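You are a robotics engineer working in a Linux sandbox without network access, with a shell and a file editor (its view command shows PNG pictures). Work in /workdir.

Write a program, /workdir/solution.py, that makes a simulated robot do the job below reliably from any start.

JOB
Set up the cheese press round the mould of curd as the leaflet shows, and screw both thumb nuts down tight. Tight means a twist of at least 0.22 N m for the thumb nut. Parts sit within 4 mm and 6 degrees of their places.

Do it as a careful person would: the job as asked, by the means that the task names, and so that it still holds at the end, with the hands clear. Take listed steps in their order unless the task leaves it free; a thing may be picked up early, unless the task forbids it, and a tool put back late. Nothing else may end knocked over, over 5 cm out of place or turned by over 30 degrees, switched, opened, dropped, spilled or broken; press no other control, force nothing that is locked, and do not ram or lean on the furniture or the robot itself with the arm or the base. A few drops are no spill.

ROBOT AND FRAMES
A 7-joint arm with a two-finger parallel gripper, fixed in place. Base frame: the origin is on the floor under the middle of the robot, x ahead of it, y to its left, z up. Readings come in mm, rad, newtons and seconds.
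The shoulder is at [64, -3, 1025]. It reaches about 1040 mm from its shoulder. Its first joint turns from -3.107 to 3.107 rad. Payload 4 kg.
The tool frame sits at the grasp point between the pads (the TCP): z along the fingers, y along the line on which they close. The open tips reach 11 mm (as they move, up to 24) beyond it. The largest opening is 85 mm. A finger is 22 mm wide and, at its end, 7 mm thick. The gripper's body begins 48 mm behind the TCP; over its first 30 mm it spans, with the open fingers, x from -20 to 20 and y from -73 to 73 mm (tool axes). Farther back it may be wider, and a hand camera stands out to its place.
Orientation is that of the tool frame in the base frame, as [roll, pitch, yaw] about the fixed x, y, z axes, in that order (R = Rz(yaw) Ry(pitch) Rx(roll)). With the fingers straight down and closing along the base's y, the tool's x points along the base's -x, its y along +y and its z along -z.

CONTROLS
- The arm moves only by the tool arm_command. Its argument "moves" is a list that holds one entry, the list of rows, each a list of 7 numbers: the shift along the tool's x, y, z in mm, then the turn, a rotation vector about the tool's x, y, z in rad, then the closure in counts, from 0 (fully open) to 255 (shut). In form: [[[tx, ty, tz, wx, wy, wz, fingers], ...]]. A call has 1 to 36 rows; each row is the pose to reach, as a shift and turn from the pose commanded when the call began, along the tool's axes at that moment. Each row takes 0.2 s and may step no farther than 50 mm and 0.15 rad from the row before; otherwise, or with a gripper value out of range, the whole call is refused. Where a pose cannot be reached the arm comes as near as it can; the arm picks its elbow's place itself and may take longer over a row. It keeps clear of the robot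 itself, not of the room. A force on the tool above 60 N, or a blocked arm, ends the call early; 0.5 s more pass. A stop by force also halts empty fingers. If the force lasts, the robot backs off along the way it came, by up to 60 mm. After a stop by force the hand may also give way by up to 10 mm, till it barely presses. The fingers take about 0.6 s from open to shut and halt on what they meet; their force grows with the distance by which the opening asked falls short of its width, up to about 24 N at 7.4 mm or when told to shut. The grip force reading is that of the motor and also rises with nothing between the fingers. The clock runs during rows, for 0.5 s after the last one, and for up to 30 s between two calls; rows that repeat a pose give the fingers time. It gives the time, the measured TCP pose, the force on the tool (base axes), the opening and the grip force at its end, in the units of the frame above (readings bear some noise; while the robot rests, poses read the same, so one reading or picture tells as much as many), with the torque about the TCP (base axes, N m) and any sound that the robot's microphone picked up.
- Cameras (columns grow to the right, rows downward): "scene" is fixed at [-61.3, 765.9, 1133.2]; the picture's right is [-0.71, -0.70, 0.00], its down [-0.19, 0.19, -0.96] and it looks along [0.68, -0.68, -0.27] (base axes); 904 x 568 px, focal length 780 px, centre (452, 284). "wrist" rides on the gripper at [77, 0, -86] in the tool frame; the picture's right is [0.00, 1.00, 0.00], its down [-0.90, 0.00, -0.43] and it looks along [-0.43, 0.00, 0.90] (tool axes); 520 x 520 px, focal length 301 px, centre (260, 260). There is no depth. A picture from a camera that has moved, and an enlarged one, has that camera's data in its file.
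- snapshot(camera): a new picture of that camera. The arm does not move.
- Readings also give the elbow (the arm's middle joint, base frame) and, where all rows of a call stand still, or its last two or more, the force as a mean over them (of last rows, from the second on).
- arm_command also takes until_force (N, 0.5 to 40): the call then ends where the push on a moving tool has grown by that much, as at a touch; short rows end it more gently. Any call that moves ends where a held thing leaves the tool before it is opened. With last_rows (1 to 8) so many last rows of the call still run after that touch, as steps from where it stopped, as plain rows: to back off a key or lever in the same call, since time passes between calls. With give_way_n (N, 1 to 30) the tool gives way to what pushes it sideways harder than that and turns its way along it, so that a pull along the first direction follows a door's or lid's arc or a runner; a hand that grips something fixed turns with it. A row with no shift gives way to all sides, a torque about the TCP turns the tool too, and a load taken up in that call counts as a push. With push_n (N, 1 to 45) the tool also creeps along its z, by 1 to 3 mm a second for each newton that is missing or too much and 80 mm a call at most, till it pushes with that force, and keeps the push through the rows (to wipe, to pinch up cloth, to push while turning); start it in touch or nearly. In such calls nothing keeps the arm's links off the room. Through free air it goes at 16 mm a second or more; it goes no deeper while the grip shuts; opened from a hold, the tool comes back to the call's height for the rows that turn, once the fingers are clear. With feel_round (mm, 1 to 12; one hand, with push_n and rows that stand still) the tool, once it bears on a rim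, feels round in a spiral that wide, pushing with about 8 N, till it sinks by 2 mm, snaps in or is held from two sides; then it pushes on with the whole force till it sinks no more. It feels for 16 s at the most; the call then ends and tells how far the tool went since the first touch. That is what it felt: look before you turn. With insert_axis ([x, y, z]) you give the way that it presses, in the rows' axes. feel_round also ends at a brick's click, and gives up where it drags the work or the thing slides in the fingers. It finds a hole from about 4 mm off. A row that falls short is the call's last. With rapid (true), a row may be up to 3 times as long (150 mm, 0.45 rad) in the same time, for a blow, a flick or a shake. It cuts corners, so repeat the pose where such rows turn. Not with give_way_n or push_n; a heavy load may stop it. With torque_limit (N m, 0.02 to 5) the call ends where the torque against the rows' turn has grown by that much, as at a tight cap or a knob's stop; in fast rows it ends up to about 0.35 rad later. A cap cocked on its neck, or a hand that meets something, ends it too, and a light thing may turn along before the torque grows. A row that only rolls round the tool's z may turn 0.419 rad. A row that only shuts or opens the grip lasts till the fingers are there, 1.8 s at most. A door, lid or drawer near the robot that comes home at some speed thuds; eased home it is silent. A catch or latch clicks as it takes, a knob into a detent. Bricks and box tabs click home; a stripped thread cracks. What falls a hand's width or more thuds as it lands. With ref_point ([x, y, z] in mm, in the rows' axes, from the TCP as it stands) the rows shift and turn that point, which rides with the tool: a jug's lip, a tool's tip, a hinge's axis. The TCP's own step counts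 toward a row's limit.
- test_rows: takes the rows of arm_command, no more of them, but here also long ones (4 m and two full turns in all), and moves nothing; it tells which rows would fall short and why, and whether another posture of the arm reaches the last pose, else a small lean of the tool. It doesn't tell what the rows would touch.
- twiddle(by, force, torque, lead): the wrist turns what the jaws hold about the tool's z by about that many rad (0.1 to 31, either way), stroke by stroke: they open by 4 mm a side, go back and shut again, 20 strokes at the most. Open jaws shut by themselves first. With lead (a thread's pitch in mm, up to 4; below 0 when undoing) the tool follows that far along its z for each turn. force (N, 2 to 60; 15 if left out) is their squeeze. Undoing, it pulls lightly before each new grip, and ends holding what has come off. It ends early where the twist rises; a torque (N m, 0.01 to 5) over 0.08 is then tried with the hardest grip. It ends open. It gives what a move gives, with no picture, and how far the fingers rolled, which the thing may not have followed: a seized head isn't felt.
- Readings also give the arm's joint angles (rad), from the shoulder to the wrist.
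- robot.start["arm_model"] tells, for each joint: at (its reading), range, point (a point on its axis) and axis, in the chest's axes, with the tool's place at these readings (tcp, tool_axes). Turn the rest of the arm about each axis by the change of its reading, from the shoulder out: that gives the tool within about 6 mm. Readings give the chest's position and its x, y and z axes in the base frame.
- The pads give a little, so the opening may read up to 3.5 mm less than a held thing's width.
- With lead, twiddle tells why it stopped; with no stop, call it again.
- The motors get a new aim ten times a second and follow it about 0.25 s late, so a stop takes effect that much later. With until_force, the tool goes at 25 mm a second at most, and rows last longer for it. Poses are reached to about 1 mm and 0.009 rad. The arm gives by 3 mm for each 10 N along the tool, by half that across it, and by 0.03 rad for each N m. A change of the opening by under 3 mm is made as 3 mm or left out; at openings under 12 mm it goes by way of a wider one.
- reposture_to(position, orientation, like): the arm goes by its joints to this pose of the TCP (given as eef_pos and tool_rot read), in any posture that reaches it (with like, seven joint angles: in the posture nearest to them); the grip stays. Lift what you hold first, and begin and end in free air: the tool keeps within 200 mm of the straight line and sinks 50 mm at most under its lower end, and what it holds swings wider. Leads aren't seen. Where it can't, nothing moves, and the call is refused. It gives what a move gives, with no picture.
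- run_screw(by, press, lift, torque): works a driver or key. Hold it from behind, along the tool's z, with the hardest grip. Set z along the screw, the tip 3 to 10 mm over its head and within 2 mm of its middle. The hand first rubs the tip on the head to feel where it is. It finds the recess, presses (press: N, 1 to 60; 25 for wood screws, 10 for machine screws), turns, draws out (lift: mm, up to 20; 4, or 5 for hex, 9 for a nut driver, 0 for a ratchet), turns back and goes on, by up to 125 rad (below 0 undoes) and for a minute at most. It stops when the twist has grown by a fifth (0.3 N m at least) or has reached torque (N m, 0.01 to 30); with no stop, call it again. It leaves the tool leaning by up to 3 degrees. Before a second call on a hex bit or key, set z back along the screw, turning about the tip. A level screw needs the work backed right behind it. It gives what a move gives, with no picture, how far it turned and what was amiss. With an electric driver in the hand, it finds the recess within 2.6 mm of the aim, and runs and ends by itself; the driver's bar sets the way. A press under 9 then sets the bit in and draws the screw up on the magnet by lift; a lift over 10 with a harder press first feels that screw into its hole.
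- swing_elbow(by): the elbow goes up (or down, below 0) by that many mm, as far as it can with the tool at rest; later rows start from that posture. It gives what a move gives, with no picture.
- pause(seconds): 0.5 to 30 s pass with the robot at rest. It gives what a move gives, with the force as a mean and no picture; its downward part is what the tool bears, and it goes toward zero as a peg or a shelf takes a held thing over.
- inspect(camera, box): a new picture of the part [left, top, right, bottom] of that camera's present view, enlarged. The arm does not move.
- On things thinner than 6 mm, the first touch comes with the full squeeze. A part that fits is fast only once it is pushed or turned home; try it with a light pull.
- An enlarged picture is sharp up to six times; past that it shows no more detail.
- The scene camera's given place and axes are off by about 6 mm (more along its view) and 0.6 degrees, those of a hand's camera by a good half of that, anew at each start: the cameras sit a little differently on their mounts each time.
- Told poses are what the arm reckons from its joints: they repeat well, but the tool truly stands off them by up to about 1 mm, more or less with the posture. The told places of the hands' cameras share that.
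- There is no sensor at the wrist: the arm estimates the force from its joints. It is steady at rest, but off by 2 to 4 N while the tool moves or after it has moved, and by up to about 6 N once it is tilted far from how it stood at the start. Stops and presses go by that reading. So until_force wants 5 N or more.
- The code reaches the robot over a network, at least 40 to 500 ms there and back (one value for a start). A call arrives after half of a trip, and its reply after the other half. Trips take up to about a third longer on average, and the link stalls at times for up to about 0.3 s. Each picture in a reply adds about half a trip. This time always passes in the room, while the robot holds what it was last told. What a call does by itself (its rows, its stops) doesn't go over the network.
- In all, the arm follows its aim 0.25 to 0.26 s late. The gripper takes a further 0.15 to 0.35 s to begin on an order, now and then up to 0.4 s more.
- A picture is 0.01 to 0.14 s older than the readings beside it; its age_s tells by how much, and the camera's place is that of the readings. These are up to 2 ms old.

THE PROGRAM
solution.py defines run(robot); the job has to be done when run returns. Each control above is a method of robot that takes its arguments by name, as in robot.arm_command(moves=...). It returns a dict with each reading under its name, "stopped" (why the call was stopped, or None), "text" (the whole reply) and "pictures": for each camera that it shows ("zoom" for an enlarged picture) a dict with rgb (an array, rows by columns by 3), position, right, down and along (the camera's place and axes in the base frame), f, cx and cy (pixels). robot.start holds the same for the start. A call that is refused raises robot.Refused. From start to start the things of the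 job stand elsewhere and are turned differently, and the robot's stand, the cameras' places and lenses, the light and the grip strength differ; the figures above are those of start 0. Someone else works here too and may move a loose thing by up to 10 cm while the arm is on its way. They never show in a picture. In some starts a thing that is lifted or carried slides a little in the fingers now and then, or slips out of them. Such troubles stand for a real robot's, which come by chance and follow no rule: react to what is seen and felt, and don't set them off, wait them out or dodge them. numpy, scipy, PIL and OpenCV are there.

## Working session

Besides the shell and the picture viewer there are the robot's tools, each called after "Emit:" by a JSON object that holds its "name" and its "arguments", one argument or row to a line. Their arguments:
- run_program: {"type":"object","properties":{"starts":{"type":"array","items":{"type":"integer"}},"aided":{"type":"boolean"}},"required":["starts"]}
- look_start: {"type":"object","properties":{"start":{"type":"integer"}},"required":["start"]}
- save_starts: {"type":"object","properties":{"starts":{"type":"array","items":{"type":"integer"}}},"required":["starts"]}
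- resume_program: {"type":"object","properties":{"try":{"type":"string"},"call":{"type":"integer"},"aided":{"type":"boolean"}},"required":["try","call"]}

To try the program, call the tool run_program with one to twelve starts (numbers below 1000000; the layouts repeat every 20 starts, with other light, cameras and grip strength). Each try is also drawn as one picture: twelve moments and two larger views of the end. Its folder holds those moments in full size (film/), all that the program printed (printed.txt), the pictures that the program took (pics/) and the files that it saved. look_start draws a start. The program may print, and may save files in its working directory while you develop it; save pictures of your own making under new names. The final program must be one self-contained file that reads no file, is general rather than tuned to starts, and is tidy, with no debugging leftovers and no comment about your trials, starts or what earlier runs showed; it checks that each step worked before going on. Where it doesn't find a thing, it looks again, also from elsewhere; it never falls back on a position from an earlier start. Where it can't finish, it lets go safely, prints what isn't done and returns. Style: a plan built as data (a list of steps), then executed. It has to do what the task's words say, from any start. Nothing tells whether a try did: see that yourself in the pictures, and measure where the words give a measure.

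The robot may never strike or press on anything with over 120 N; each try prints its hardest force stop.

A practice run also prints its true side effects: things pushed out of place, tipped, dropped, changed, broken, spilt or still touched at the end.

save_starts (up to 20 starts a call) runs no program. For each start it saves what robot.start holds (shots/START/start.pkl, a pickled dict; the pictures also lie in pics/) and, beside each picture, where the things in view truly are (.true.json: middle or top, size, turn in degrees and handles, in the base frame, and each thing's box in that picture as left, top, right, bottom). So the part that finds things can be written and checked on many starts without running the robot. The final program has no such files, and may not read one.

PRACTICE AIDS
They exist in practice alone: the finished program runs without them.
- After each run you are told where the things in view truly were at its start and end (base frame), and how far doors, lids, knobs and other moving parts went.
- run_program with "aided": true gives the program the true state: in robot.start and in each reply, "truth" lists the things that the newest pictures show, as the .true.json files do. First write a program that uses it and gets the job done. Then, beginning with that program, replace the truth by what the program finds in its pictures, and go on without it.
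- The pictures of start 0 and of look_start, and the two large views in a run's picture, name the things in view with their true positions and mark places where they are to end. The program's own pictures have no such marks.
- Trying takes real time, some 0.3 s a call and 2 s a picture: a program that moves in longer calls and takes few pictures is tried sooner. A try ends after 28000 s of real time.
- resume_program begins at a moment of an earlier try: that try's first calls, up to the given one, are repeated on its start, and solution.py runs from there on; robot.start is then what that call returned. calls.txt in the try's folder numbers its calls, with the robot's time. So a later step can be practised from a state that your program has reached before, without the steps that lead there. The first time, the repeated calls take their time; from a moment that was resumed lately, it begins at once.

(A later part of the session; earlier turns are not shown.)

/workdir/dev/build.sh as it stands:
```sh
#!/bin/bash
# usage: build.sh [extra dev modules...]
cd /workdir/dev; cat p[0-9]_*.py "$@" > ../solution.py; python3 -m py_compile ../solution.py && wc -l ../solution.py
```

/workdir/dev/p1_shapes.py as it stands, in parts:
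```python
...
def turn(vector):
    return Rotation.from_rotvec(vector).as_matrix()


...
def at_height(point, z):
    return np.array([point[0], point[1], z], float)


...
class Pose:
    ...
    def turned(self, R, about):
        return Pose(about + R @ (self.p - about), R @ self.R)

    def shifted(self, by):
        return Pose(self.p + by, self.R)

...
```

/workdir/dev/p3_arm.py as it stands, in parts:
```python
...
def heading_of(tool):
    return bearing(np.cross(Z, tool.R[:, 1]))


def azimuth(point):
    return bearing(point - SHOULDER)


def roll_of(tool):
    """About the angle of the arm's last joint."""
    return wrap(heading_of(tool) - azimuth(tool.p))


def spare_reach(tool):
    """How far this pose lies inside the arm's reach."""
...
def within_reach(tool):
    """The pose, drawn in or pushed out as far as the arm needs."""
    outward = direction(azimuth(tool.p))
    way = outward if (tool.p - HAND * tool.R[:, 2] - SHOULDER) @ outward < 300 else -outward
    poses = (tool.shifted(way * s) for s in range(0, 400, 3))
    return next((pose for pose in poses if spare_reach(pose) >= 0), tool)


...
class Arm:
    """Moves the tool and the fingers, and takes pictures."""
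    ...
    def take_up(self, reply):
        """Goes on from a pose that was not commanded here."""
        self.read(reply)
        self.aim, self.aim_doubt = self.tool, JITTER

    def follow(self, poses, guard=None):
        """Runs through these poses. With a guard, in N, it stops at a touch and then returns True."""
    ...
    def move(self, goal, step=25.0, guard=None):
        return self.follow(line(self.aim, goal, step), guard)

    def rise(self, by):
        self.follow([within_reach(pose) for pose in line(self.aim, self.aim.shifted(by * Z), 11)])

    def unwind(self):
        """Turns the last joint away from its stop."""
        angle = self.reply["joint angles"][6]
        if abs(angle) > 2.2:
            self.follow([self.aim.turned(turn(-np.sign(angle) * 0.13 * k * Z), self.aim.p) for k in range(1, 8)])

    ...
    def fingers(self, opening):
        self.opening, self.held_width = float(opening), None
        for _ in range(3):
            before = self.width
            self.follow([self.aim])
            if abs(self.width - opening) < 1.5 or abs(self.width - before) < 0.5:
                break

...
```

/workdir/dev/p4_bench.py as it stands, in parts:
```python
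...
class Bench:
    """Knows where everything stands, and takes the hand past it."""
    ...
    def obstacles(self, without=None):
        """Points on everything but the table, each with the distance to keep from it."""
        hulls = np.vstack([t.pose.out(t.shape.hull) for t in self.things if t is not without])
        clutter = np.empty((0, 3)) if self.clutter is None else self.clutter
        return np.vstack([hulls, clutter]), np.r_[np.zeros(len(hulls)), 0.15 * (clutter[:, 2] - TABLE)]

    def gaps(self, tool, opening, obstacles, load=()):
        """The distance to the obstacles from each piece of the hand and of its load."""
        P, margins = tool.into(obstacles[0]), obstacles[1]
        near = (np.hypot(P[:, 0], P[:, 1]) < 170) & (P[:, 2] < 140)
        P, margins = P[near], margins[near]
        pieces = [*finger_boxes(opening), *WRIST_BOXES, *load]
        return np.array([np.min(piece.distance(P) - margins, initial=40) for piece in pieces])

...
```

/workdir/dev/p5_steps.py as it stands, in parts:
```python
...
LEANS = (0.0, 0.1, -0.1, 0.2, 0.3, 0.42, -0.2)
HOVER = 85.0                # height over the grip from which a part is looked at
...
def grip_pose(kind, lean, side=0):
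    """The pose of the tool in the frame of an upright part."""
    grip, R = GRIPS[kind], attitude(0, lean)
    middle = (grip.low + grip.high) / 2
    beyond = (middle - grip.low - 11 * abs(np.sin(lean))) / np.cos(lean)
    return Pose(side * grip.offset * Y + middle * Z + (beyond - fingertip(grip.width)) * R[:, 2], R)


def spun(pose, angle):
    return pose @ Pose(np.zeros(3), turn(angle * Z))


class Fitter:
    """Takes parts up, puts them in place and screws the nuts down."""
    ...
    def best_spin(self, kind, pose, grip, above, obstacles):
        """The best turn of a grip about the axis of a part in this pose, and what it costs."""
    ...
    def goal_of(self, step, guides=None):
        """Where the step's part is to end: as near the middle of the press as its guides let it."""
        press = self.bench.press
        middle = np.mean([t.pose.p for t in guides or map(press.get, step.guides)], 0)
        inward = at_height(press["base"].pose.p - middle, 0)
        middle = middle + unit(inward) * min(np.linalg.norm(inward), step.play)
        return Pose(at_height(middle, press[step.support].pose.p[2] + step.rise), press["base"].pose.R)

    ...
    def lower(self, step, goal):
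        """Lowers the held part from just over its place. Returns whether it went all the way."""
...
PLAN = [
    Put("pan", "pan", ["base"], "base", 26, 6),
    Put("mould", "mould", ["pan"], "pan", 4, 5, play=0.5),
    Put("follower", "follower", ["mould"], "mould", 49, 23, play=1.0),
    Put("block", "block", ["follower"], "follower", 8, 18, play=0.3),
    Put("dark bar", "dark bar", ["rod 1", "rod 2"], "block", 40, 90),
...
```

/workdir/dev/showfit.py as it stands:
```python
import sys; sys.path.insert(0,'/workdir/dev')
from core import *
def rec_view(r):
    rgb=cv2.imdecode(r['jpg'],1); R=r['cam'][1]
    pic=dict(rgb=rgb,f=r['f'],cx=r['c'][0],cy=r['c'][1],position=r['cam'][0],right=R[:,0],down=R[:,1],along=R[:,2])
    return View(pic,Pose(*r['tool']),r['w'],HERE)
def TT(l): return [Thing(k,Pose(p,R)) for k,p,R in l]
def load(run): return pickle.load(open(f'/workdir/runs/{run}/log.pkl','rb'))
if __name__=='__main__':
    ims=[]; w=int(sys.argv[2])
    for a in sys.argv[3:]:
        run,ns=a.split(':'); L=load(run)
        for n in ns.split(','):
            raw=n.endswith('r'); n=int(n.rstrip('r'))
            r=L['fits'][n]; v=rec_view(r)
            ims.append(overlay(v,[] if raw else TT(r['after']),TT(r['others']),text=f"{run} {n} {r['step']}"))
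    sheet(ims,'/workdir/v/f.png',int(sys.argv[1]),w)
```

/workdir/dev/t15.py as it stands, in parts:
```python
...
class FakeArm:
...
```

View /workdir/runs/015_start14/film.png

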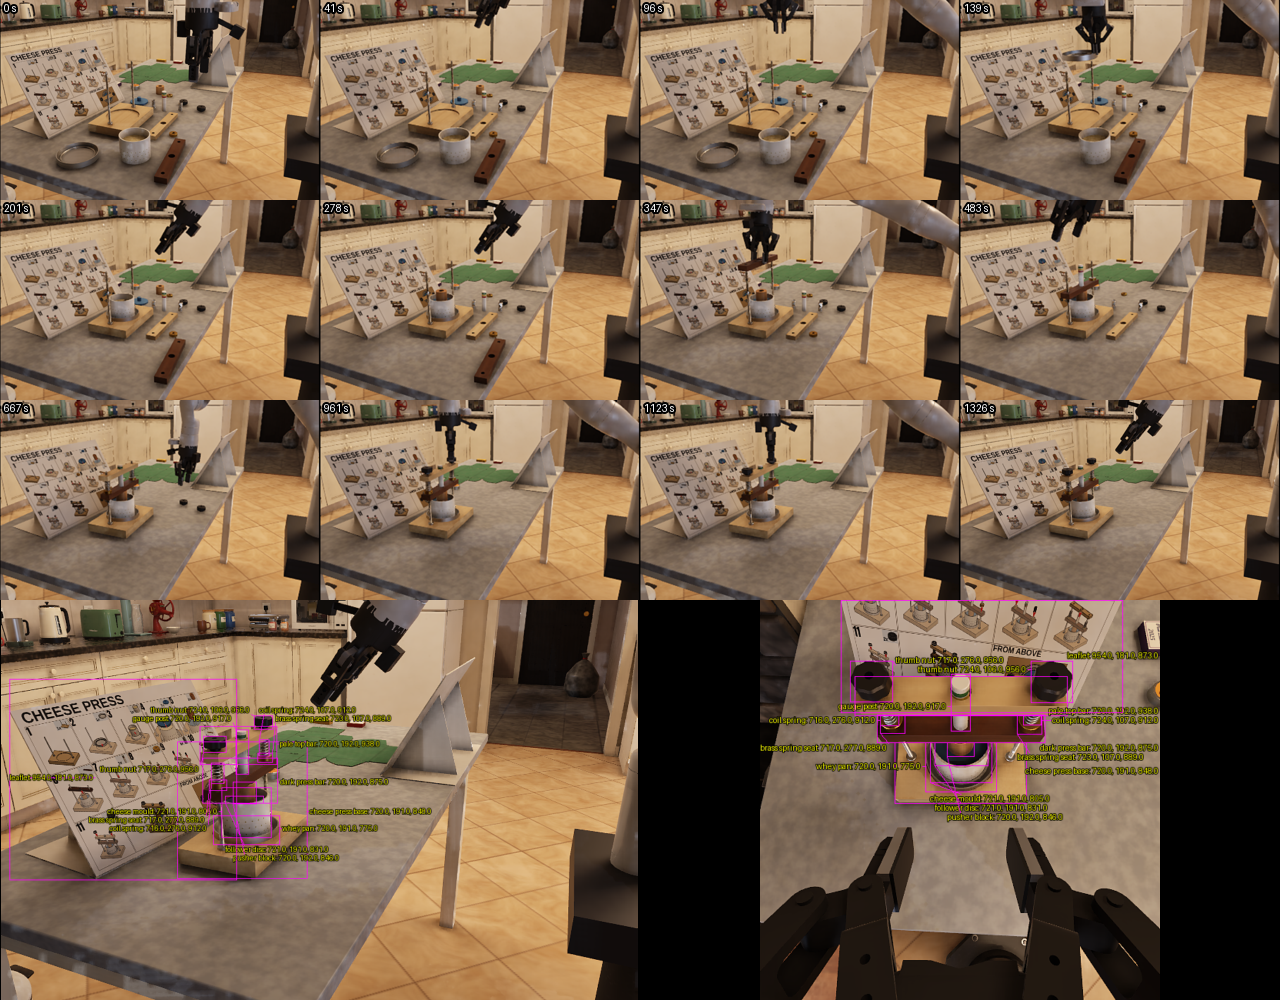

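```bash
cd /workdir/dev && cat > t23.py <<'E'
from t15 import *
L=load('015_start14')
r=[x for x in L['fits'] if x['step']=='block'][-1]
f=Fitter.__new__(Fitter); f.arm=FakeArm(); b=f.bench=Bench(f.arm); T=TT(r['others']); b.clutter=L['clutter']
print([t.kind for t in T])
b.press=dict(zip(['base','rod 1','rod 2','pan','mould','follower'],T)); b.press['block']=TT(r['group'])[0]; b.loose=T[6:]
step=PLAN[4]; goal=f.goal_of(step); part=[t for t in b.loose if t.kind=='dark bar'][0]; ob=b.obstacles(without=part)
print(goal.p)
for lean in list(LEANS)+[.5,.6]:
    g=grip_pose('dark bar',lean)
    print(lean,f.best_spin('dark bar',part.pose,g,HOVER,ob),f.best_spin('dark bar',goal,g,97,ob),[(round(spare_reach((spun(goal,a)@g).shifted(97*Z))),round(roll_of(spun(goal,a)@g),1),b.gaps(spun(goal,a)@g,44,ob).min().round(1)) for a in (0,np.pi)])
E
python3 t23.py; grep -E "c(18[0-9]|19[0-9]|20[0-7])\]" ../runs/015_start14/log.txt | cut -c1-170
```

```text
['base', 'rod', 'rod', 'pan', 'mould', 'follower', 'dark bar', 'pale bar', 'nut', 'nut', 'seat', 'seat', 'post', 'spring', 'spring']
[724.01 190.65 867.  ]
0.0 (np.float64(0.15384193486623485), np.float64(0.0)) (inf, 0.0) [(-15, 1.3, np.float64(4.7)), (-15, -1.8, np.float64(4.7))]
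0.1 (np.float64(0.15620148260825262), np.float64(0.0)) (inf, 0.0) [(-8, 1.3, np.float64(5.5)), (-24, -1.8, np.float64(5.4))]
-0.1 (np.float64(0.1529612700139786), np.float64(0.0)) (inf, 0.0) [(-24, 1.3, np.float64(4.5)), (-8, -1.8, np.float64(5.1))]
0.2 (np.float64(0.16164018788774848), np.float64(0.0)) (inf, 0.0) [(-1, 1.3, np.float64(5.8)), (-32, -1.8, np.float64(5.8))]
0.3 (np.float64(0.16922713451284666), np.float64(0.0)) (inf, 0.0) [(6, 1.3, np.float64(-0.7)), (-41, -1.8, np.float64(-0.8))]
0.42 (np.float64(0.17191234945284858), np.float64(0.0)) (inf, 0.0) [(14, 1.3, np.float64(-7.7)), (-51, -1.8, np.float64(-7.4))]
-0.2 (np.float64(0.15258810492019625), np.float64(0.0)) (inf, 0.0) [(-32, 1.3, np.float64(-2.0)), (-1, -1.8, np.float64(-1.4))]
0.5 (np.float64(0.1675332911000574), np.float64(0.0)) (inf, 0.0) [(19, 1.3, np.float64(-11.4)), (-57, -1.8, np.float64(-11.8))]
0.6 (np.float64(0.1609472321434447), np.float64(0.0)) (inf, 0.0) [(25, 1.3, np.float64(-13.9)), (-65, -1.9, np.float64(-14.1))]
[ 310.3 c180] survey 9 clutter 1261 missing []
[ 310.3 c180] == dark bar
[ 310.3 c180]   grip lean 0.2 roll 1.0 at [462.6 360.7]
[ 330.4 c184]   fit#30 confirm dark bar moved [0.4 0.1 0.0] deg [ 0.0  0.0 -0.0] 0.90/0.64/0.36 err[0.0 0.9 0.0] tilt0
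[ 335.4 c187]   fit#31 confirm dark bar moved [-0.0 -0.1  0.0] deg [ 0.0  0.0 -0.0] 0.82/0.53/0.26 err[-0.0  0.7  0.0] tilt0
[ 344.9 c193]   fit#32 measure_hold dark bar moved [-0.1 -0.5 -1.4] deg [-0.1 -0.6  0.3] 0.77/0.54/0.24 err[-0.2  0.4  0.6] tilt0
[ 344.9 c193]   fit#33 measure_goal base moved [ 0.6 -0.3 -0.0] deg [0.0 0.0 0.3] 0.71/0.44/0.02 0.26/0.13/0.02 err[0.6 0.5] tilt0
[ 344.9 c194]   fit#34 measure_goal rod moved [-0.5 -0.1  0.0] deg [0.0 0.0 0.0] 0.00/0.00/0.00 0.58/0.49/0.18 
[ 347.3 c196]   fit#35 measure_hold dark bar moved [0.0 0.0 0.7] deg [ 0.0 -0.0 -0.1] 0.77/0.54/0.25 err[-0.8  0.8  0.7] tilt1
[ 347.3 c196]   fit#36 measure_goal base moved [-0.7 -0.4  0.0] deg [ 0.0  0.0 -0.3] 0.85/0.45/0.02 0.00/0.00/0.00 err[-0.2  0.1] tilt0
[ 347.3 c197]   fit#37 measure_goal rod moved [-0.1  0.1  0.0] deg [0.0 0.0 0.0] 0.00/0.00/0.00 0.51/0.11/0.00 
[ 352.2 c200]   fit#38 measure_hold dark bar moved [ 0.4 -0.2 -0.7] deg [ 0.0 -0.5 -0.0] 0.77/0.51/0.24 err[-0.0  1.1  1.2] tilt1
[ 357.5 c202]   stop stopped in row 10: the force on the tool changed by as much as was ask [723.7, 186.5, 895.5] F [0.3, 1.9, 0.1] w 34.0
[ 360.5 c202]   IN dz 1.9 aim 1.9 xy [ 0.2 -0.3] F [0.3, 1.9, 0.1] w 34.0
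[ 369.1 c207]   fit#39 follow_press base moved [1.3 0.7 0.0] deg [ 0.0  0.0 -0.0] 0.78/0.45/0.14 err[1.1 0.7] tilt0
[ 369.1 c207]   fit#40 put dark bar moved [ 0.3 -0.5 -1.0] deg [-0.6  2.2  0.0] 0.81/0.73/0.46 err[ 1.4  1.4 -1.0] tilt0
[ 369.1 c207] == post
[ 369.1 c207]   grip lean 0.2 roll -0.0 at [628.6  23.2]
```

```bash
cd /workdir/runs; python3 - <<'E'
import glob,re,numpy as np
for d in ['015_start14','015_start1']:
  for l in open(d+'/joints.txt'):
    j=eval(re.findall(r'\[.*?\]',l)[1])
    if j[3]<0.22: print(l.strip()[:150])
for l in open('015_start0/joints.txt'):
    j=eval(re.findall(r'\[.*?\]',l)[1])
    if abs(j[2])>1.2 or 'repos' in l: print(l.strip()[:150])
E
```

```text
478 arm_command tightening of the nuts [695.6, 266.7, 1030.9] [0.358, 1.108, 0.091, 0.049, -0.183, 1.906, -1.871] [-0.3, 0.2, 1.2] 52.7
502 arm_command tightening of the nuts [695.7, 266.0, 1027.6] [0.358, 1.079, -0.01, 0.131, -0.075, 1.854, -1.691] [0.0, -1.7, -0.2] 53.0
401 arm_command tightening of the nuts [644.4, 341.1, 1030.8] [0.51, 1.045, 0.14, 0.187, -0.195, 1.862, -1.866] [1.3, 0.7, 1.0] 54.5
437 arm_command tightening of the nuts [648.6, 343.1, 1024.4] [0.506, 1.073, 0.072, 0.147, -0.126, 1.871, -1.377] [0.4, 1.7, 2.5] 53.5
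5 reposture_to  [370.0, -400.2, 1089.5] [-1.276, 0.323, -0.171, 1.429, -0.363, 1.22, 1.213] [-0.9, -2.2, -1.4] 85.1
18 reposture_to  [370.6, 279.6, 1090.1] [1.129, 0.065, 0.138, 1.745, 0.4, 1.121, -1.136] [-0.3, -2.2, 0.2] 85.1
40 reposture_to  [569.7, -269.7, 1090.6] [-0.087, 0.548, 0.335, 1.087, 0.253, 1.386, -1.265] [1.1, -0.4, 0.1] 85.1
215 arm_command seat 2 [430.2, -80.4, 1034.7] [1.419, -0.548, 1.457, 1.915, 0.264, 1.021, 0.778] [-1.2, -1.2, -0.9] 40.0
216 arm_command seat 2 [430.3, -79.7, 854.1] [1.766, -0.717, 2.002, 2.224, 0.595, 0.464, 0.67] [-1.6, -1.0, 1.5] 40.0
218 arm_command seat 2 [430.9, -80.7, 854.1] [1.766, -0.717, 2.002, 2.222, 0.595, 0.466, 0.67] [-1.8, -0.7, 0.5] 40.0
219 arm_command seat 2 [430.7, -80.7, 769.1] [1.998, -0.822, 2.381, 2.272, 0.796, 0.171, 0.593] [-1.2, -0.2, 0.0] 40.0
221 arm_command seat 2 [431.0, -79.8, 768.8] [2.005, -0.82, 2.384, 2.274, 0.796, 0.168, 0.59] [-1.6, -0.7, -0.3] 40.0
222 arm_command seat 2 [430.9, -80.0, 769.6] [2.004, -0.819, 2.384, 2.274, 0.796, 0.166, 0.59] [-1.3, -0.7, 1.0] 27.4
223 arm_command seat 2 [430.9, -80.0, 769.6] [2.004, -0.819, 2.384, 2.274, 0.796, 0.166, 0.59] [-1.3, -0.7, 1.2] 27.4
224 arm_command seat 2 [430.9, -80.0, 777.0] [1.979, -0.81, 2.344, 2.272, 0.782, 0.199, 0.593] [-1.5, -0.6, -2.2] 27.4
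225 arm_command seat 2 [430.3, -80.1, 1021.0] [1.438, -0.56, 1.484, 1.946, 0.288, 0.983, 0.766] [-0.8, -0.2, -1.8] 27.4
226 arm_command seat 2 [588.1, 263.6, 1020.6] [3.061, -0.648, 2.056, 1.475, 0.969, 1.169, -1.15] [-0.7, -2.1, -0.4] 27.4
228 arm_command seat 2 [608.8, 263.5, 992.4] [3.061, -0.733, 2.039, 1.466, 1.059, 1.161, -1.183] [-0.9, -1.0, 0.1] 27.4
229 arm_command seat 2 [609.5, 263.8, 979.8] [3.063, -0.747, 2.051, 1.487, 1.079, 1.138, -1.206] [-0.2, -1.3, -0.2] 27.4
230 arm_command seat 2 [609.0, 264.3, 917.4] [3.065, -0.843, 2.059, 1.585, 1.225, 1.07, -1.347] [-1.2, -0.6, 0.5] 27.4
231 arm_command seat 2 [609.1, 263.9, 914.9] [3.067, -0.846, 2.063, 1.588, 1.23, 1.066, -1.353] [-1.4, -0.9, 0.8] 27.4
232 arm_command seat 2 [609.2, 264.2, 916.1] [3.06, -0.846, 2.056, 1.583, 1.222, 1.066, -1.342] [-1.6, -1.0, 0.1] 40.0
233 arm_command seat 2 [608.6, 263.6, 997.6] [3.033, -0.766, 1.957, 1.454, 1.1, 1.215, -1.197] [-0.9, -1.0, -2.0] 40.0
234 arm_command seat 2 [608.5, 263.5, 1035.6] [3.033, -0.735, 1.923, 1.375, 1.056, 1.292, -1.133] [-0.5, -0.9, -0.4] 40.0
235 arm_command seat 2 [457.1, 176.8, 1034.0] [2.318, -0.232, 1.443, 2.142, 1.044, 0.826, -1.487] [-1.8, -1.5, 0.8] 40.0
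236 reposture_to seat 2 [457.4, 175.9, 1033.5] [1.101, 0.003, 0.414, 2.122, 0.73, 0.611, -1.206] [-2.0, -0.8, 0.9] 40.0
370 reposture_to nut 2 [458.3, 177.1, 1036.0] [1.525, -0.01, 0.843, 2.121, 0.723, 0.618, -1.187] [-2.5, -1.7, -1.1] 48.1
373 reposture_to tightening of the nuts [457.0, 178.3, 1036.5] [1.527, -0.01, 0.838, 2.121, 0.724, 0.625, -1.194] [-2.8, -2.4, -1.1] 48.1
```

```bash
cd /workdir/dev && cat > d_torque.py <<'E'

def run(robot):
    arm=Arm(robot); np.set_printoptions(precision=2,suppress=True)
    if robot.start['time_s']<1000:
        print('start',arm.tool.p,arm.width); arm.opening=0
        for k in range(5):
            t=arm.move(arm.aim.shifted(1.5*Z),1.0,12); print('up',t,arm.tool.p,arm.reply['wrist_force'],arm.width)
        for k in range(3):
            t=arm.move(arm.aim.shifted(3*Z),1.0,20); print('up',t,arm.tool.p,arm.reply['wrist_force'],arm.width)
        return
    for xy in ([619.9,93.7],[620,264]):
        p=np.array([*xy,946.]); tool=Pose(p,turn(azimuth(p)*Z))@grip_pose('nut',0)
        arm.fingers(48); arm.move(Pose(at_height(arm.aim.p,1040),arm.aim.R)); arm.move(within_reach(tool.shifted(50*Z))); arm.move(tool,4); arm.fingers(0)
        print('nut',arm.width,arm.reply['wrist_torque'])
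        out=[]; h0=heading_of(arm.tool)
        for k in range(10):
            arm.move(arm.aim.turned(turn(-0.04*Z),arm.aim.p)); r=robot.pause(seconds=0.5); out.append(f"{heading_of(arm.tool)-h0:.2f}:{r['wrist_torque'][2]:.2f}/{arm.width:.0f}")
        print(*out)
        arm.fingers(48); arm.rise(50)
E
./build.sh d_torque.py
```

```text
1206 ../solution.py
```

Emit:
{"name": "resume_program", "arguments": {
  "try": "015_start0",
  "call": 344
}}

```text
start 0: the program crashed; ended at 582 s after 0 calls; force stops 0; side effects: press nut0 is still touched; picture: runs/016_start0/film.png
truly, at the start (base frame, mm): cheese press base middle [619.0, 179.0, 848.0], turned -90.0 degrees; gauge post middle [573.0, -189.0, 782.0], turned -105.0 degrees; whey pan middle [656.0, 408.0, 749.0], turned 170.0 degrees; cheese mould middle [485.0, 371.0, 776.0], turned 168.0 degrees; follower disc middle [653.0, -59.0, 753.0], turned 46.0 degrees; pusher block middle [495.0, -157.0, 760.0], turned 106.0 degrees; dark press bar middle [438.0, 156.0, 749.0], turned -96.0 degrees; pale top bar middle [507.0, 129.0, 748.0], turned -90.0 degrees; brass spring seat middle [437.0, -72.0, 745.0], turned 82.0 degrees; coil spring middle [725.0, 26.0, 758.0], turned 30.0 degrees; brass spring seat middle [558.0, -101.0, 745.0], turned -103.0 degrees; coil spring middle [487.0, -73.0, 758.0], turned 9.0 degrees; thumb nut middle [721.0, -165.0, 750.0], turned -151.0 degrees; thumb nut middle [502.0, -242.0, 750.0], turned -138.0 degrees
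truly, at the end (base frame, mm): cheese press base middle [619.0, 179.0, 848.0], turned -90.0 degrees; gauge post middle [619.0, 179.0, 917.0], turned -75.0 degrees; whey pan middle [619.0, 179.0, 775.0], turned -99.0 degrees; cheese mould middle [620.0, 179.0, 806.0], turned -148.0 degrees; follower disc middle [620.0, 180.0, 832.0], turned 46.0 degrees; pusher block middle [620.0, 179.0, 847.0], turned 91.0 degrees; dark press bar middle [619.0, 179.0, 876.0], turned -90.0 degrees; pale top bar middle [619.0, 178.0, 939.0], turned -90.0 degrees; brass spring seat middle [619.0, 265.0, 890.0], turned 40.0 degrees; coil spring middle [620.0, 95.0, 913.0], turned 74.0 degrees; brass spring seat middle [619.0, 95.0, 890.0], turned 62.0 degrees; coil spring middle [619.0, 265.0, 913.0], turned 52.0 degrees; thumb nut middle [619.0, 94.0, 964.0], turned -136.0 degrees; thumb nut middle [502.0, -242.0, 750.0], turned -138.0 degrees; leaflet middle [917.0, 208.0, 873.0], turned -80.0 degrees
truly, parts that move: green mailer right lid wing turns from 90 (shut) to 0 (open) degrees: 0 at the start, 0 to 0 on the way, 0 at the end
Traceback (most recent call last):
  File "solution.py", line 1190, in run
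    arm=Arm(robot); np.set_printoptions(precision=2,suppress=True)
  File "solution.py", line 569, in __init__
    first = View(robot.start["pictures"]["wrist"], self.tool, self.width, HERE)
                 ~~~~~~~~~~~~~~~~~~~~~~~^^^^^^^^^
KeyError: 'wrist'
```

Emit:
{"name": "resume_program", "arguments": {
  "try": "015_start0",
  "call": 486
}}

```text
start 0: the program crashed; ended at 1135 s after 0 calls; force stops 0; side effects: none; picture: runs/017_start0/film.png
truly, at the start (base frame, mm): cheese press base middle [619.0, 179.0, 848.0], turned -90.0 degrees; gauge post middle [573.0, -189.0, 782.0], turned -105.0 degrees; whey pan middle [656.0, 408.0, 749.0], turned 170.0 degrees; cheese mould middle [485.0, 371.0, 776.0], turned 168.0 degrees; follower disc middle [653.0, -59.0, 753.0], turned 46.0 degrees; pusher block middle [495.0, -157.0, 760.0], turned 106.0 degrees; dark press bar middle [438.0, 156.0, 749.0], turned -96.0 degrees; pale top bar middle [507.0, 129.0, 748.0], turned -90.0 degrees; brass spring seat middle [437.0, -72.0, 745.0], turned 82.0 degrees; coil spring middle [725.0, 26.0, 758.0], turned 30.0 degrees; brass spring seat middle [558.0, -101.0, 745.0], turned -103.0 degrees; coil spring middle [487.0, -73.0, 758.0], turned 9.0 degrees; thumb nut middle [721.0, -165.0, 750.0], turned -151.0 degrees; thumb nut middle [502.0, -242.0, 750.0], turned -138.0 degrees
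truly, at the end (base frame, mm): cheese press base middle [619.0, 179.0, 848.0], turned -90.0 degrees; gauge post middle [618.0, 178.0, 917.0], turned -75.0 degrees; whey pan middle [619.0, 179.0, 775.0], turned -99.0 degrees; cheese mould middle [620.0, 179.0, 805.0], turned -148.0 degrees; follower disc middle [619.0, 180.0, 831.0], turned 46.0 degrees; pusher block middle [620.0, 179.0, 846.0], turned 91.0 degrees; dark press bar middle [619.0, 178.0, 875.0], turned -90.0 degrees; pale top bar middle [618.0, 178.0, 938.0], turned -90.0 degrees; brass spring seat middle [619.0, 264.0, 890.0], turned 40.0 degrees; coil spring middle [620.0, 94.0, 912.0], turned 74.0 degrees; brass spring seat middle [618.0, 94.0, 889.0], turned 63.0 degrees; coil spring middle [619.0, 264.0, 913.0], turned 53.0 degrees; thumb nut middle [619.0, 94.0, 956.0], turned 130.0 degrees; thumb nut middle [619.0, 264.0, 957.0], turned -29.0 degrees; leaflet middle [917.0, 208.0, 873.0], turned -80.0 degrees
truly, parts that move: green mailer right lid wing turns from 90 (shut) to 0 (open) degrees: 0 at the start, 0 to 0 on the way, 0 at the end
Traceback (most recent call last):
  File "solution.py", line 1190, in run
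    arm=Arm(robot); np.set_printoptions(precision=2,suppress=True)
  File "solution.py", line 569, in __init__
    first = View(robot.start["pictures"]["wrist"], self.tool, self.width, HERE)
                 ~~~~~~~~~~~~~~~~~~~~~~~^^^^^^^^^
KeyError: 'wrist'
```

```bash
cd /workdir/dev && sed -i 's/^    arm=Arm(robot); np.set_print/    robot.start["pictures"]=robot.snapshot(camera="wrist")["pictures"]; arm=Arm(robot); np.set_print/' d_torque.py && ./build.sh d_torque.py
```

```text
1206 ../solution.py
```

Emit:
{"name": "resume_program", "arguments": {
  "try": "015_start0",
  "call": 344
}}

```text
start 0: the program ran to its end; ended at 590 s after 9 calls; force stops 0; side effects: press nut0 is still touched; picture: runs/018_start0/film.png
truly, at the start (base frame, mm): cheese press base middle [619.0, 179.0, 848.0], turned -90.0 degrees; gauge post middle [573.0, -189.0, 782.0], turned -105.0 degrees; whey pan middle [656.0, 408.0, 749.0], turned 170.0 degrees; cheese mould middle [485.0, 371.0, 776.0], turned 168.0 degrees; follower disc middle [653.0, -59.0, 753.0], turned 46.0 degrees; pusher block middle [495.0, -157.0, 760.0], turned 106.0 degrees; dark press bar middle [438.0, 156.0, 749.0], turned -96.0 degrees; pale top bar middle [507.0, 129.0, 748.0], turned -90.0 degrees; brass spring seat middle [437.0, -72.0, 745.0], turned 82.0 degrees; coil spring middle [725.0, 26.0, 758.0], turned 30.0 degrees; brass spring seat middle [558.0, -101.0, 745.0], turned -103.0 degrees; coil spring middle [487.0, -73.0, 758.0], turned 9.0 degrees; thumb nut middle [721.0, -165.0, 750.0], turned -151.0 degrees; thumb nut middle [502.0, -242.0, 750.0], turned -138.0 degrees
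truly, at the end (base frame, mm): cheese press base middle [619.0, 179.0, 848.0], turned -90.0 degrees; gauge post middle [619.0, 179.0, 917.0], turned -75.0 degrees; whey pan middle [619.0, 179.0, 775.0], turned -99.0 degrees; cheese mould middle [620.0, 179.0, 806.0], turned -148.0 degrees; follower disc middle [620.0, 180.0, 832.0], turned 46.0 degrees; pusher block middle [620.0, 179.0, 847.0], turned 91.0 degrees; dark press bar middle [619.0, 179.0, 876.0], turned -90.0 degrees; pale top bar middle [619.0, 178.0, 939.0], turned -90.0 degrees; brass spring seat middle [619.0, 265.0, 890.0], turned 40.0 degrees; coil spring middle [620.0, 95.0, 913.0], turned 74.0 degrees; brass spring seat middle [619.0, 95.0, 890.0], turned 62.0 degrees; coil spring middle [619.0, 265.0, 913.0], turned 52.0 degrees; thumb nut middle [618.0, 94.0, 980.0], turned -136.0 degrees; thumb nut middle [502.0, -242.0, 750.0], turned -138.0 degrees; leaflet middle [917.0, 208.0, 873.0], turned -80.0 degrees
start [619.8  93.8 989.4] 34.8
up False [619.8  93.8 989.4] [2.9, -1.6, 0.9] 34.8
up False [619.3  93.9 990.3] [2.1, -1.7, 0.6] 34.8
up False [618.8  94.8 993.4] [0.6, -0.2, 0.0] 34.8
up False [618.9  94.7 995.2] [0.8, -0.1, 0.1] 34.8
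up False [619.1  94.7 997.1] [0.6, -0.3, -0.3] 34.8
up False [618.7  94.9 999.5] [1.2, 0.4, -0.9] 34.8
up False [ 619.1   94.1 1002.7] [1.3, 0.5, -0.9] 34.8
up False [ 619.3   94.2 1005.4] [1.3, 0.4, -0.4] 34.8
```

Emit:
{"name": "resume_program", "arguments": {
  "try": "015_start0",
  "call": 486
}}

```text
start 0: the program ran to its end; ended at 1198 s after 57 calls; force stops 0; side effects: none; picture: runs/019_start0/film.png
truly, at the start (base frame, mm): cheese press base middle [619.0, 179.0, 848.0], turned -90.0 degrees; gauge post middle [573.0, -189.0, 782.0], turned -105.0 degrees; whey pan middle [656.0, 408.0, 749.0], turned 170.0 degrees; cheese mould middle [485.0, 371.0, 776.0], turned 168.0 degrees; follower disc middle [653.0, -59.0, 753.0], turned 46.0 degrees; pusher block middle [495.0, -157.0, 760.0], turned 106.0 degrees; dark press bar middle [438.0, 156.0, 749.0], turned -96.0 degrees; pale top bar middle [507.0, 129.0, 748.0], turned -90.0 degrees; brass spring seat middle [437.0, -72.0, 745.0], turned 82.0 degrees; coil spring middle [725.0, 26.0, 758.0], turned 30.0 degrees; brass spring seat middle [558.0, -101.0, 745.0], turned -103.0 degrees; coil spring middle [487.0, -73.0, 758.0], turned 9.0 degrees; thumb nut middle [721.0, -165.0, 750.0], turned -151.0 degrees; thumb nut middle [502.0, -242.0, 750.0], turned -138.0 degrees
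truly, at the end (base frame, mm): cheese press base middle [619.0, 179.0, 848.0], turned -90.0 degrees; gauge post middle [619.0, 178.0, 917.0], turned -75.0 degrees; whey pan middle [619.0, 179.0, 775.0], turned -99.0 degrees; cheese mould middle [620.0, 179.0, 805.0], turned -148.0 degrees; follower disc middle [620.0, 180.0, 831.0], turned 46.0 degrees; pusher block middle [620.0, 179.0, 846.0], turned 91.0 degrees; dark press bar middle [619.0, 178.0, 875.0], turned -90.0 degrees; pale top bar middle [619.0, 178.0, 938.0], turned -90.0 degrees; brass spring seat middle [620.0, 264.0, 890.0], turned 39.0 degrees; coil spring middle [620.0, 95.0, 912.0], turned 73.0 degrees; brass spring seat middle [618.0, 94.0, 889.0], turned 62.0 degrees; coil spring middle [620.0, 264.0, 912.0], turned 52.0 degrees; thumb nut middle [619.0, 94.0, 956.0], turned 127.0 degrees; thumb nut middle [619.0, 264.0, 956.0], turned -51.0 degrees; leaflet middle [917.0, 208.0, 873.0], turned -80.0 degrees
nut 35.9 [-0.02, -0.09, 0.14]
-0.04:0.17/36 -0.07:0.43/36 -0.11:0.24/36 -0.16:0.15/36 -0.19:0.22/36 -0.23:-0.06/35 -0.28:0.30/35 -0.31:0.53/35 -0.35:0.53/35 -0.38:0.66/35
nut 35.5 [0.35, -0.06, -0.09]
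-0.04:0.17/36 -0.08:0.39/36 -0.11:0.22/36 -0.16:0.13/36 -0.19:0.07/36 -0.24:0.16/36 -0.28:0.21/36 -0.31:0.21/36 -0.35:0.08/36 -0.40:0.06/36
```

```bash
cd /workdir/dev && cat > d_torque.py <<'E'

def run(robot):
    robot.start["pictures"]=robot.snapshot(camera="wrist")["pictures"]; arm=Arm(robot); np.set_printoptions(precision=2,suppress=True)
    def tr():
        t=robot.snapshot(camera="scene")['truth']; return [(x['centre'][2],x['yaw']) for x in t if 'nut' in x['name']]
    def go(xy,up=0):
        p=np.array([*xy,946.]); tool=Pose(p,turn(azimuth(p)*Z))@grip_pose('nut',0)
        arm.fingers(48); arm.move(Pose(at_height(arm.aim.p,1030),arm.aim.R)); arm.move(within_reach(tool.shifted(50*Z))); arm.move(tool.shifted(up*Z),4)
    def sweep(n,s=-0.1):
        out=[]
        for k in range(n):
            arm.move(arm.aim.turned(turn(s*Z),arm.aim.p)); out.append(arm.reply['wrist_torque'][2])
        print('sweep',s,np.array(out),'mean %.2f'%np.mean(out),tr())
    N1,N2=[619.5,93.7],[619.5,264]
    print(tr()); go(N2,40); sweep(15); go(N2); arm.fingers(0); sweep(15)
    for tq in (.35,.35,.5,.5,.7,1.0):
      for xy in (N2,N1):
        go(xy); r=robot.twiddle(by=8.0,lead=1.25,torque=tq); arm.take_up(r); arm.opening=arm.width
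        print(tq,xy[1],r['fingers rolled'],r.get('strokes'),(r['stopped'] or '')[-50:],[l for l in r['text'].split('\n') if 'sound' in l.lower() or 'crack' in l],tr()); arm.rise(45); arm.unwind()
E
./build.sh d_torque.py
```

```text
1206 ../solution.py
```

Emit:
{"name": "resume_program", "arguments": {
  "try": "015_start0",
  "call": 486,
  "aided": true
}}

```text
start 0: the program ran to its end; ended at 1633 s after 128 calls; force stops 0; side effects: none; picture: runs/020_start0/film.png
truly, at the start (base frame, mm): cheese press base middle [619.0, 179.0, 848.0], turned -90.0 degrees; gauge post middle [573.0, -189.0, 782.0], turned -105.0 degrees; whey pan middle [656.0, 408.0, 749.0], turned 170.0 degrees; cheese mould middle [485.0, 371.0, 776.0], turned 168.0 degrees; follower disc middle [653.0, -59.0, 753.0], turned 46.0 degrees; pusher block middle [495.0, -157.0, 760.0], turned 106.0 degrees; dark press bar middle [438.0, 156.0, 749.0], turned -96.0 degrees; pale top bar middle [507.0, 129.0, 748.0], turned -90.0 degrees; brass spring seat middle [437.0, -72.0, 745.0], turned 82.0 degrees; coil spring middle [725.0, 26.0, 758.0], turned 30.0 degrees; brass spring seat middle [558.0, -101.0, 745.0], turned -103.0 degrees; coil spring middle [487.0, -73.0, 758.0], turned 9.0 degrees; thumb nut middle [721.0, -165.0, 750.0], turned -151.0 degrees; thumb nut middle [502.0, -242.0, 750.0], turned -138.0 degrees
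truly, at the end (base frame, mm): cheese press base middle [619.0, 179.0, 848.0], turned -90.0 degrees; gauge post middle [620.0, 178.0, 917.0], turned -76.0 degrees; whey pan middle [619.0, 179.0, 775.0], turned -99.0 degrees; cheese mould middle [620.0, 179.0, 805.0], turned -148.0 degrees; follower disc middle [620.0, 180.0, 831.0], turned 46.0 degrees; pusher block middle [620.0, 179.0, 846.0], turned 91.0 degrees; dark press bar middle [619.0, 179.0, 875.0], turned -91.0 degrees; pale top bar middle [619.0, 179.0, 938.0], turned -90.0 degrees; brass spring seat middle [620.0, 265.0, 889.0], turned 39.0 degrees; coil spring middle [619.0, 95.0, 912.0], turned 73.0 degrees; brass spring seat middle [618.0, 95.0, 889.0], turned 62.0 degrees; coil spring middle [620.0, 265.0, 912.0], turned 52.0 degrees; thumb nut middle [619.0, 94.0, 956.0], turned 130.0 degrees; thumb nut middle [619.0, 264.0, 956.0], turned 163.0 degrees; leaflet middle [917.0, 208.0, 873.0], turned -80.0 degrees
[(956.0, 130.0), (957.0, -29.0)]
sweep -0.1 [ 0.14  0.2   0.15  0.15  0.11  0.14 -0.13  0.    0.12 -0.01  0.06 -0.01
 -0.02  0.16 -0.04] mean 0.07 [(956.0, 130.0), (957.0, -29.0)]
sweep -0.1 [ 0.27  0.1   0.01  0.12  0.18 -0.05 -0.09  0.33  0.16  0.02  0.3   0.31
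  0.27 -0.01  0.19] mean 0.14 [(956.0, 130.0), (956.0, -114.0)]
0.35 264 2.077 3 he twist at the wrist rose to the torque asked for [] [(956.0, 130.0), (956.0, 165.0)]
0.35 93.7 0.314 2 he twist at the wrist rose to the torque asked for [] [(956.0, 127.0), (956.0, 165.0)]
0.35 264 0.035 2 he twist at the wrist rose to the torque asked for [] [(956.0, 127.0), (956.0, 163.0)]
0.35 93.7 0.297 2 he twist at the wrist rose to the torque asked for [] [(956.0, 127.0), (956.0, 163.0)]
0.5 264 3.176 4 he twist at the wrist rose to the torque asked for [] [(956.0, 127.0), (956.0, 165.0)]
0.5 93.7 3.473 4 he twist at the wrist rose to the torque asked for [] [(956.0, 131.0), (956.0, 165.0)]
0.5 264 3.176 5 he twist at the wrist rose to the torque asked for [] [(956.0, 131.0), (956.0, 162.0)]
0.5 93.7 7.069 6 he twist at the wrist rose to the torque asked for [] [(956.0, 127.0), (956.0, 162.0)]
0.7 264 4.276 4 s too hard, or the strokes slip, at about 0.59 N m [] [(956.0, 127.0), (956.0, 162.0)]
0.7 93.7 4.555 4 s too hard, or the strokes slip, at about 0.53 N m [] [(956.0, 128.0), (956.0, 162.0)]
1.0 264 3.072 4 s too hard, or the strokes slip, at about 0.72 N m [] [(956.0, 128.0), (956.0, 163.0)]
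1.0 93.7 4.433 4 s too hard, or the strokes slip, at about 0.41 N m [] [(956.0, 130.0), (956.0, 163.0)]
```

```bash
cd /workdir/dev && cat > d_torque.py <<'E'

def run(robot):
    robot.start["pictures"]=robot.snapshot(camera="wrist")["pictures"]; arm=Arm(robot); np.set_printoptions(precision=2,suppress=True)
    def tr(i):
        t=robot.snapshot(camera="scene")['truth']; return [x['yaw'] for x in t if 'nut' in x['name']][i],[x['yaw'] for x in t if 'base' in x['name']][0]
    def go(xy,up=0):
        p=np.array([*xy,946.]); tool=Pose(p,turn(azimuth(p)*Z))@grip_pose('nut',0)
        arm.fingers(48); arm.move(Pose(at_height(arm.aim.p,1030),arm.aim.R)); arm.move(within_reach(tool.shifted(50*Z))); arm.move(tool.shifted(up*Z),4)
    def tw(): return robot.pause(seconds=0.5)['wrist_torque'][2]
    def stroke(a,i):
        home=arm.aim; t00=tw(); arm.fingers(0); t0=tw(); w0=arm.width
        arm.follow([home.turned(turn(k*Z),home.p) for k in np.linspace(0,a,int(abs(a)/.08)+2)[1:]]); t1=tw(); w=arm.width; y1=tr(i)
        arm.fingers(46); t2=tw(); arm.move(home)
        print(f'{a}: grip {t0-t00:.2f} held {t1-t2:.2f} w {w0} {w} yaw {y1} {tr(i)}')
    N1,N2=[619.5,93.7],[619.5,264]
    go(N2)
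    for a in (-.8,-.8,-.6,-.3,-.2,-.15,-.15,-.15,-.15,-.3,-.3,-.45,.05,.1,.15,.2,.2,.2,-.3,-.3,-.3,-.3): stroke(a,1)
    arm.rise(45); go(N1)
    for a in (-.1,-.2,-.3,.1,.2,.2,-.3,-.3): stroke(a,0)
    arm.rise(45)
E
./build.sh d_torque.py
```

```text
1207 ../solution.py
```

Emit:
{"name": "resume_program", "arguments": {
  "try": "015_start0",
  "call": 486,
  "aided": true
}}

```text
start 0: the program ran to its end; ended at 1476 s after 341 calls; force stops 0; side effects: none; picture: runs/021_start0/film.png
truly, at the start (base frame, mm): cheese press base middle [619.0, 179.0, 848.0], turned -90.0 degrees; gauge post middle [573.0, -189.0, 782.0], turned -105.0 degrees; whey pan middle [656.0, 408.0, 749.0], turned 170.0 degrees; cheese mould middle [485.0, 371.0, 776.0], turned 168.0 degrees; follower disc middle [653.0, -59.0, 753.0], turned 46.0 degrees; pusher block middle [495.0, -157.0, 760.0], turned 106.0 degrees; dark press bar middle [438.0, 156.0, 749.0], turned -96.0 degrees; pale top bar middle [507.0, 129.0, 748.0], turned -90.0 degrees; brass spring seat middle [437.0, -72.0, 745.0], turned 82.0 degrees; coil spring middle [725.0, 26.0, 758.0], turned 30.0 degrees; brass spring seat middle [558.0, -101.0, 745.0], turned -103.0 degrees; coil spring middle [487.0, -73.0, 758.0], turned 9.0 degrees; thumb nut middle [721.0, -165.0, 750.0], turned -151.0 degrees; thumb nut middle [502.0, -242.0, 750.0], turned -138.0 degrees
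truly, at the end (base frame, mm): cheese press base middle [623.0, 179.0, 848.0], turned -91.0 degrees; gauge post middle [623.0, 179.0, 917.0], turned -76.0 degrees; whey pan middle [623.0, 179.0, 775.0], turned -100.0 degrees; cheese mould middle [624.0, 180.0, 805.0], turned -149.0 degrees; follower disc middle [623.0, 180.0, 831.0], turned 45.0 degrees; pusher block middle [624.0, 180.0, 846.0], turned 90.0 degrees; dark press bar middle [623.0, 179.0, 875.0], turned -91.0 degrees; pale top bar middle [622.0, 179.0, 938.0], turned -91.0 degrees; brass spring seat middle [624.0, 265.0, 889.0], turned 39.0 degrees; coil spring middle [622.0, 95.0, 912.0], turned 73.0 degrees; brass spring seat middle [621.0, 95.0, 889.0], turned 62.0 degrees; coil spring middle [624.0, 265.0, 912.0], turned 52.0 degrees; thumb nut middle [622.0, 94.0, 956.0], turned 126.0 degrees; thumb nut middle [624.0, 264.0, 956.0], turned 161.0 degrees; leaflet middle [917.0, 208.0, 873.0], turned -80.0 degrees
-0.8: grip -0.04 held 0.06 w 35.5 35.5 yaw (-74.0, -90.0) (-74.0, -90.0)
-0.8: grip -0.03 held 0.10 w 35.5 35.5 yaw (-120.0, -90.0) (-120.0, -90.0)
-0.6: grip 0.13 held -0.06 w 35.5 35.5 yaw (-153.0, -90.0) (-153.0, -90.0)
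-0.3: grip 0.05 held 0.02 w 35.9 35.9 yaw (-170.0, -90.0) (-170.0, -90.0)
-0.2: grip 0.00 held 0.25 w 34.8 34.8 yaw (178.0, -90.0) (178.0, -90.0)
-0.15: grip -0.05 held 0.08 w 35.9 35.9 yaw (170.0, -90.0) (170.0, -90.0)
-0.15: grip 0.00 held 0.00 w 35.9 35.9 yaw (162.0, -90.0) (162.0, -90.0)
-0.15: grip 0.25 held 0.34 w 35.1 35.5 yaw (162.0, -90.0) (162.0, -90.0)
-0.15: grip 0.11 held 0.46 w 34.8 35.5 yaw (162.0, -90.0) (162.0, -90.0)
-0.3: grip 0.10 held 0.08 w 34.8 35.9 yaw (162.0, -90.0) (162.0, -90.0)
-0.3: grip -0.18 held 0.21 w 34.8 35.9 yaw (162.0, -90.0) (162.0, -90.0)
-0.45: grip -0.20 held -0.22 w 34.8 35.1 yaw (162.0, -90.0) (162.0, -90.0)
0.05: grip 0.23 held -0.25 w 34.8 34.8 yaw (164.0, -90.0) (164.0, -90.0)
0.1: grip 0.13 held -0.05 w 35.1 34.8 yaw (167.0, -90.0) (167.0, -90.0)
0.15: grip 0.05 held -0.01 w 35.5 35.1 yaw (174.0, -89.0) (174.0, -89.0)
0.2: grip -0.14 held -0.05 w 35.9 35.9 yaw (-176.0, -89.0) (-176.0, -89.0)
0.2: grip -0.09 held -0.04 w 35.5 35.5 yaw (-164.0, -89.0) (-164.0, -89.0)
0.2: grip 0.05 held 0.09 w 35.5 34.8 yaw (-157.0, -89.0) (-157.0, -89.0)
-0.3: grip -0.18 held 0.15 w 35.9 35.9 yaw (-173.0, -89.0) (-173.0, -89.0)
-0.3: grip -0.12 held 0.05 w 35.1 34.8 yaw (173.0, -90.0) (173.0, -90.0)
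-0.3: grip 0.11 held 0.20 w 35.9 35.9 yaw (162.0, -90.0) (162.0, -90.0)
-0.3: grip -0.08 held 0.19 w 34.8 35.9 yaw (161.0, -91.0) (161.0, -91.0)
-0.1: grip 0.06 held 0.27 w 35.9 35.9 yaw (126.0, -91.0) (126.0, -91.0)
-0.2: grip -0.12 held 0.23 w 35.9 35.5 yaw (126.0, -91.0) (126.0, -91.0)
-0.3: grip 0.08 held 0.03 w 35.9 35.1 yaw (126.0, -91.0) (126.0, -91.0)
0.1: grip 0.08 held 0.12 w 35.9 35.9 yaw (131.0, -91.0) (131.0, -91.0)
0.2: grip 0.52 held -0.06 w 35.9 35.9 yaw (142.0, -91.0) (142.0, -91.0)
0.2: grip 0.04 held -0.03 w 35.1 35.1 yaw (154.0, -91.0) (153.0, -91.0)
-0.3: grip 0.06 held 0.15 w 35.5 35.5 yaw (136.0, -91.0) (137.0, -91.0)
-0.3: grip -0.08 held 0.06 w 35.5 34.8 yaw (126.0, -91.0) (126.0, -91.0)
```

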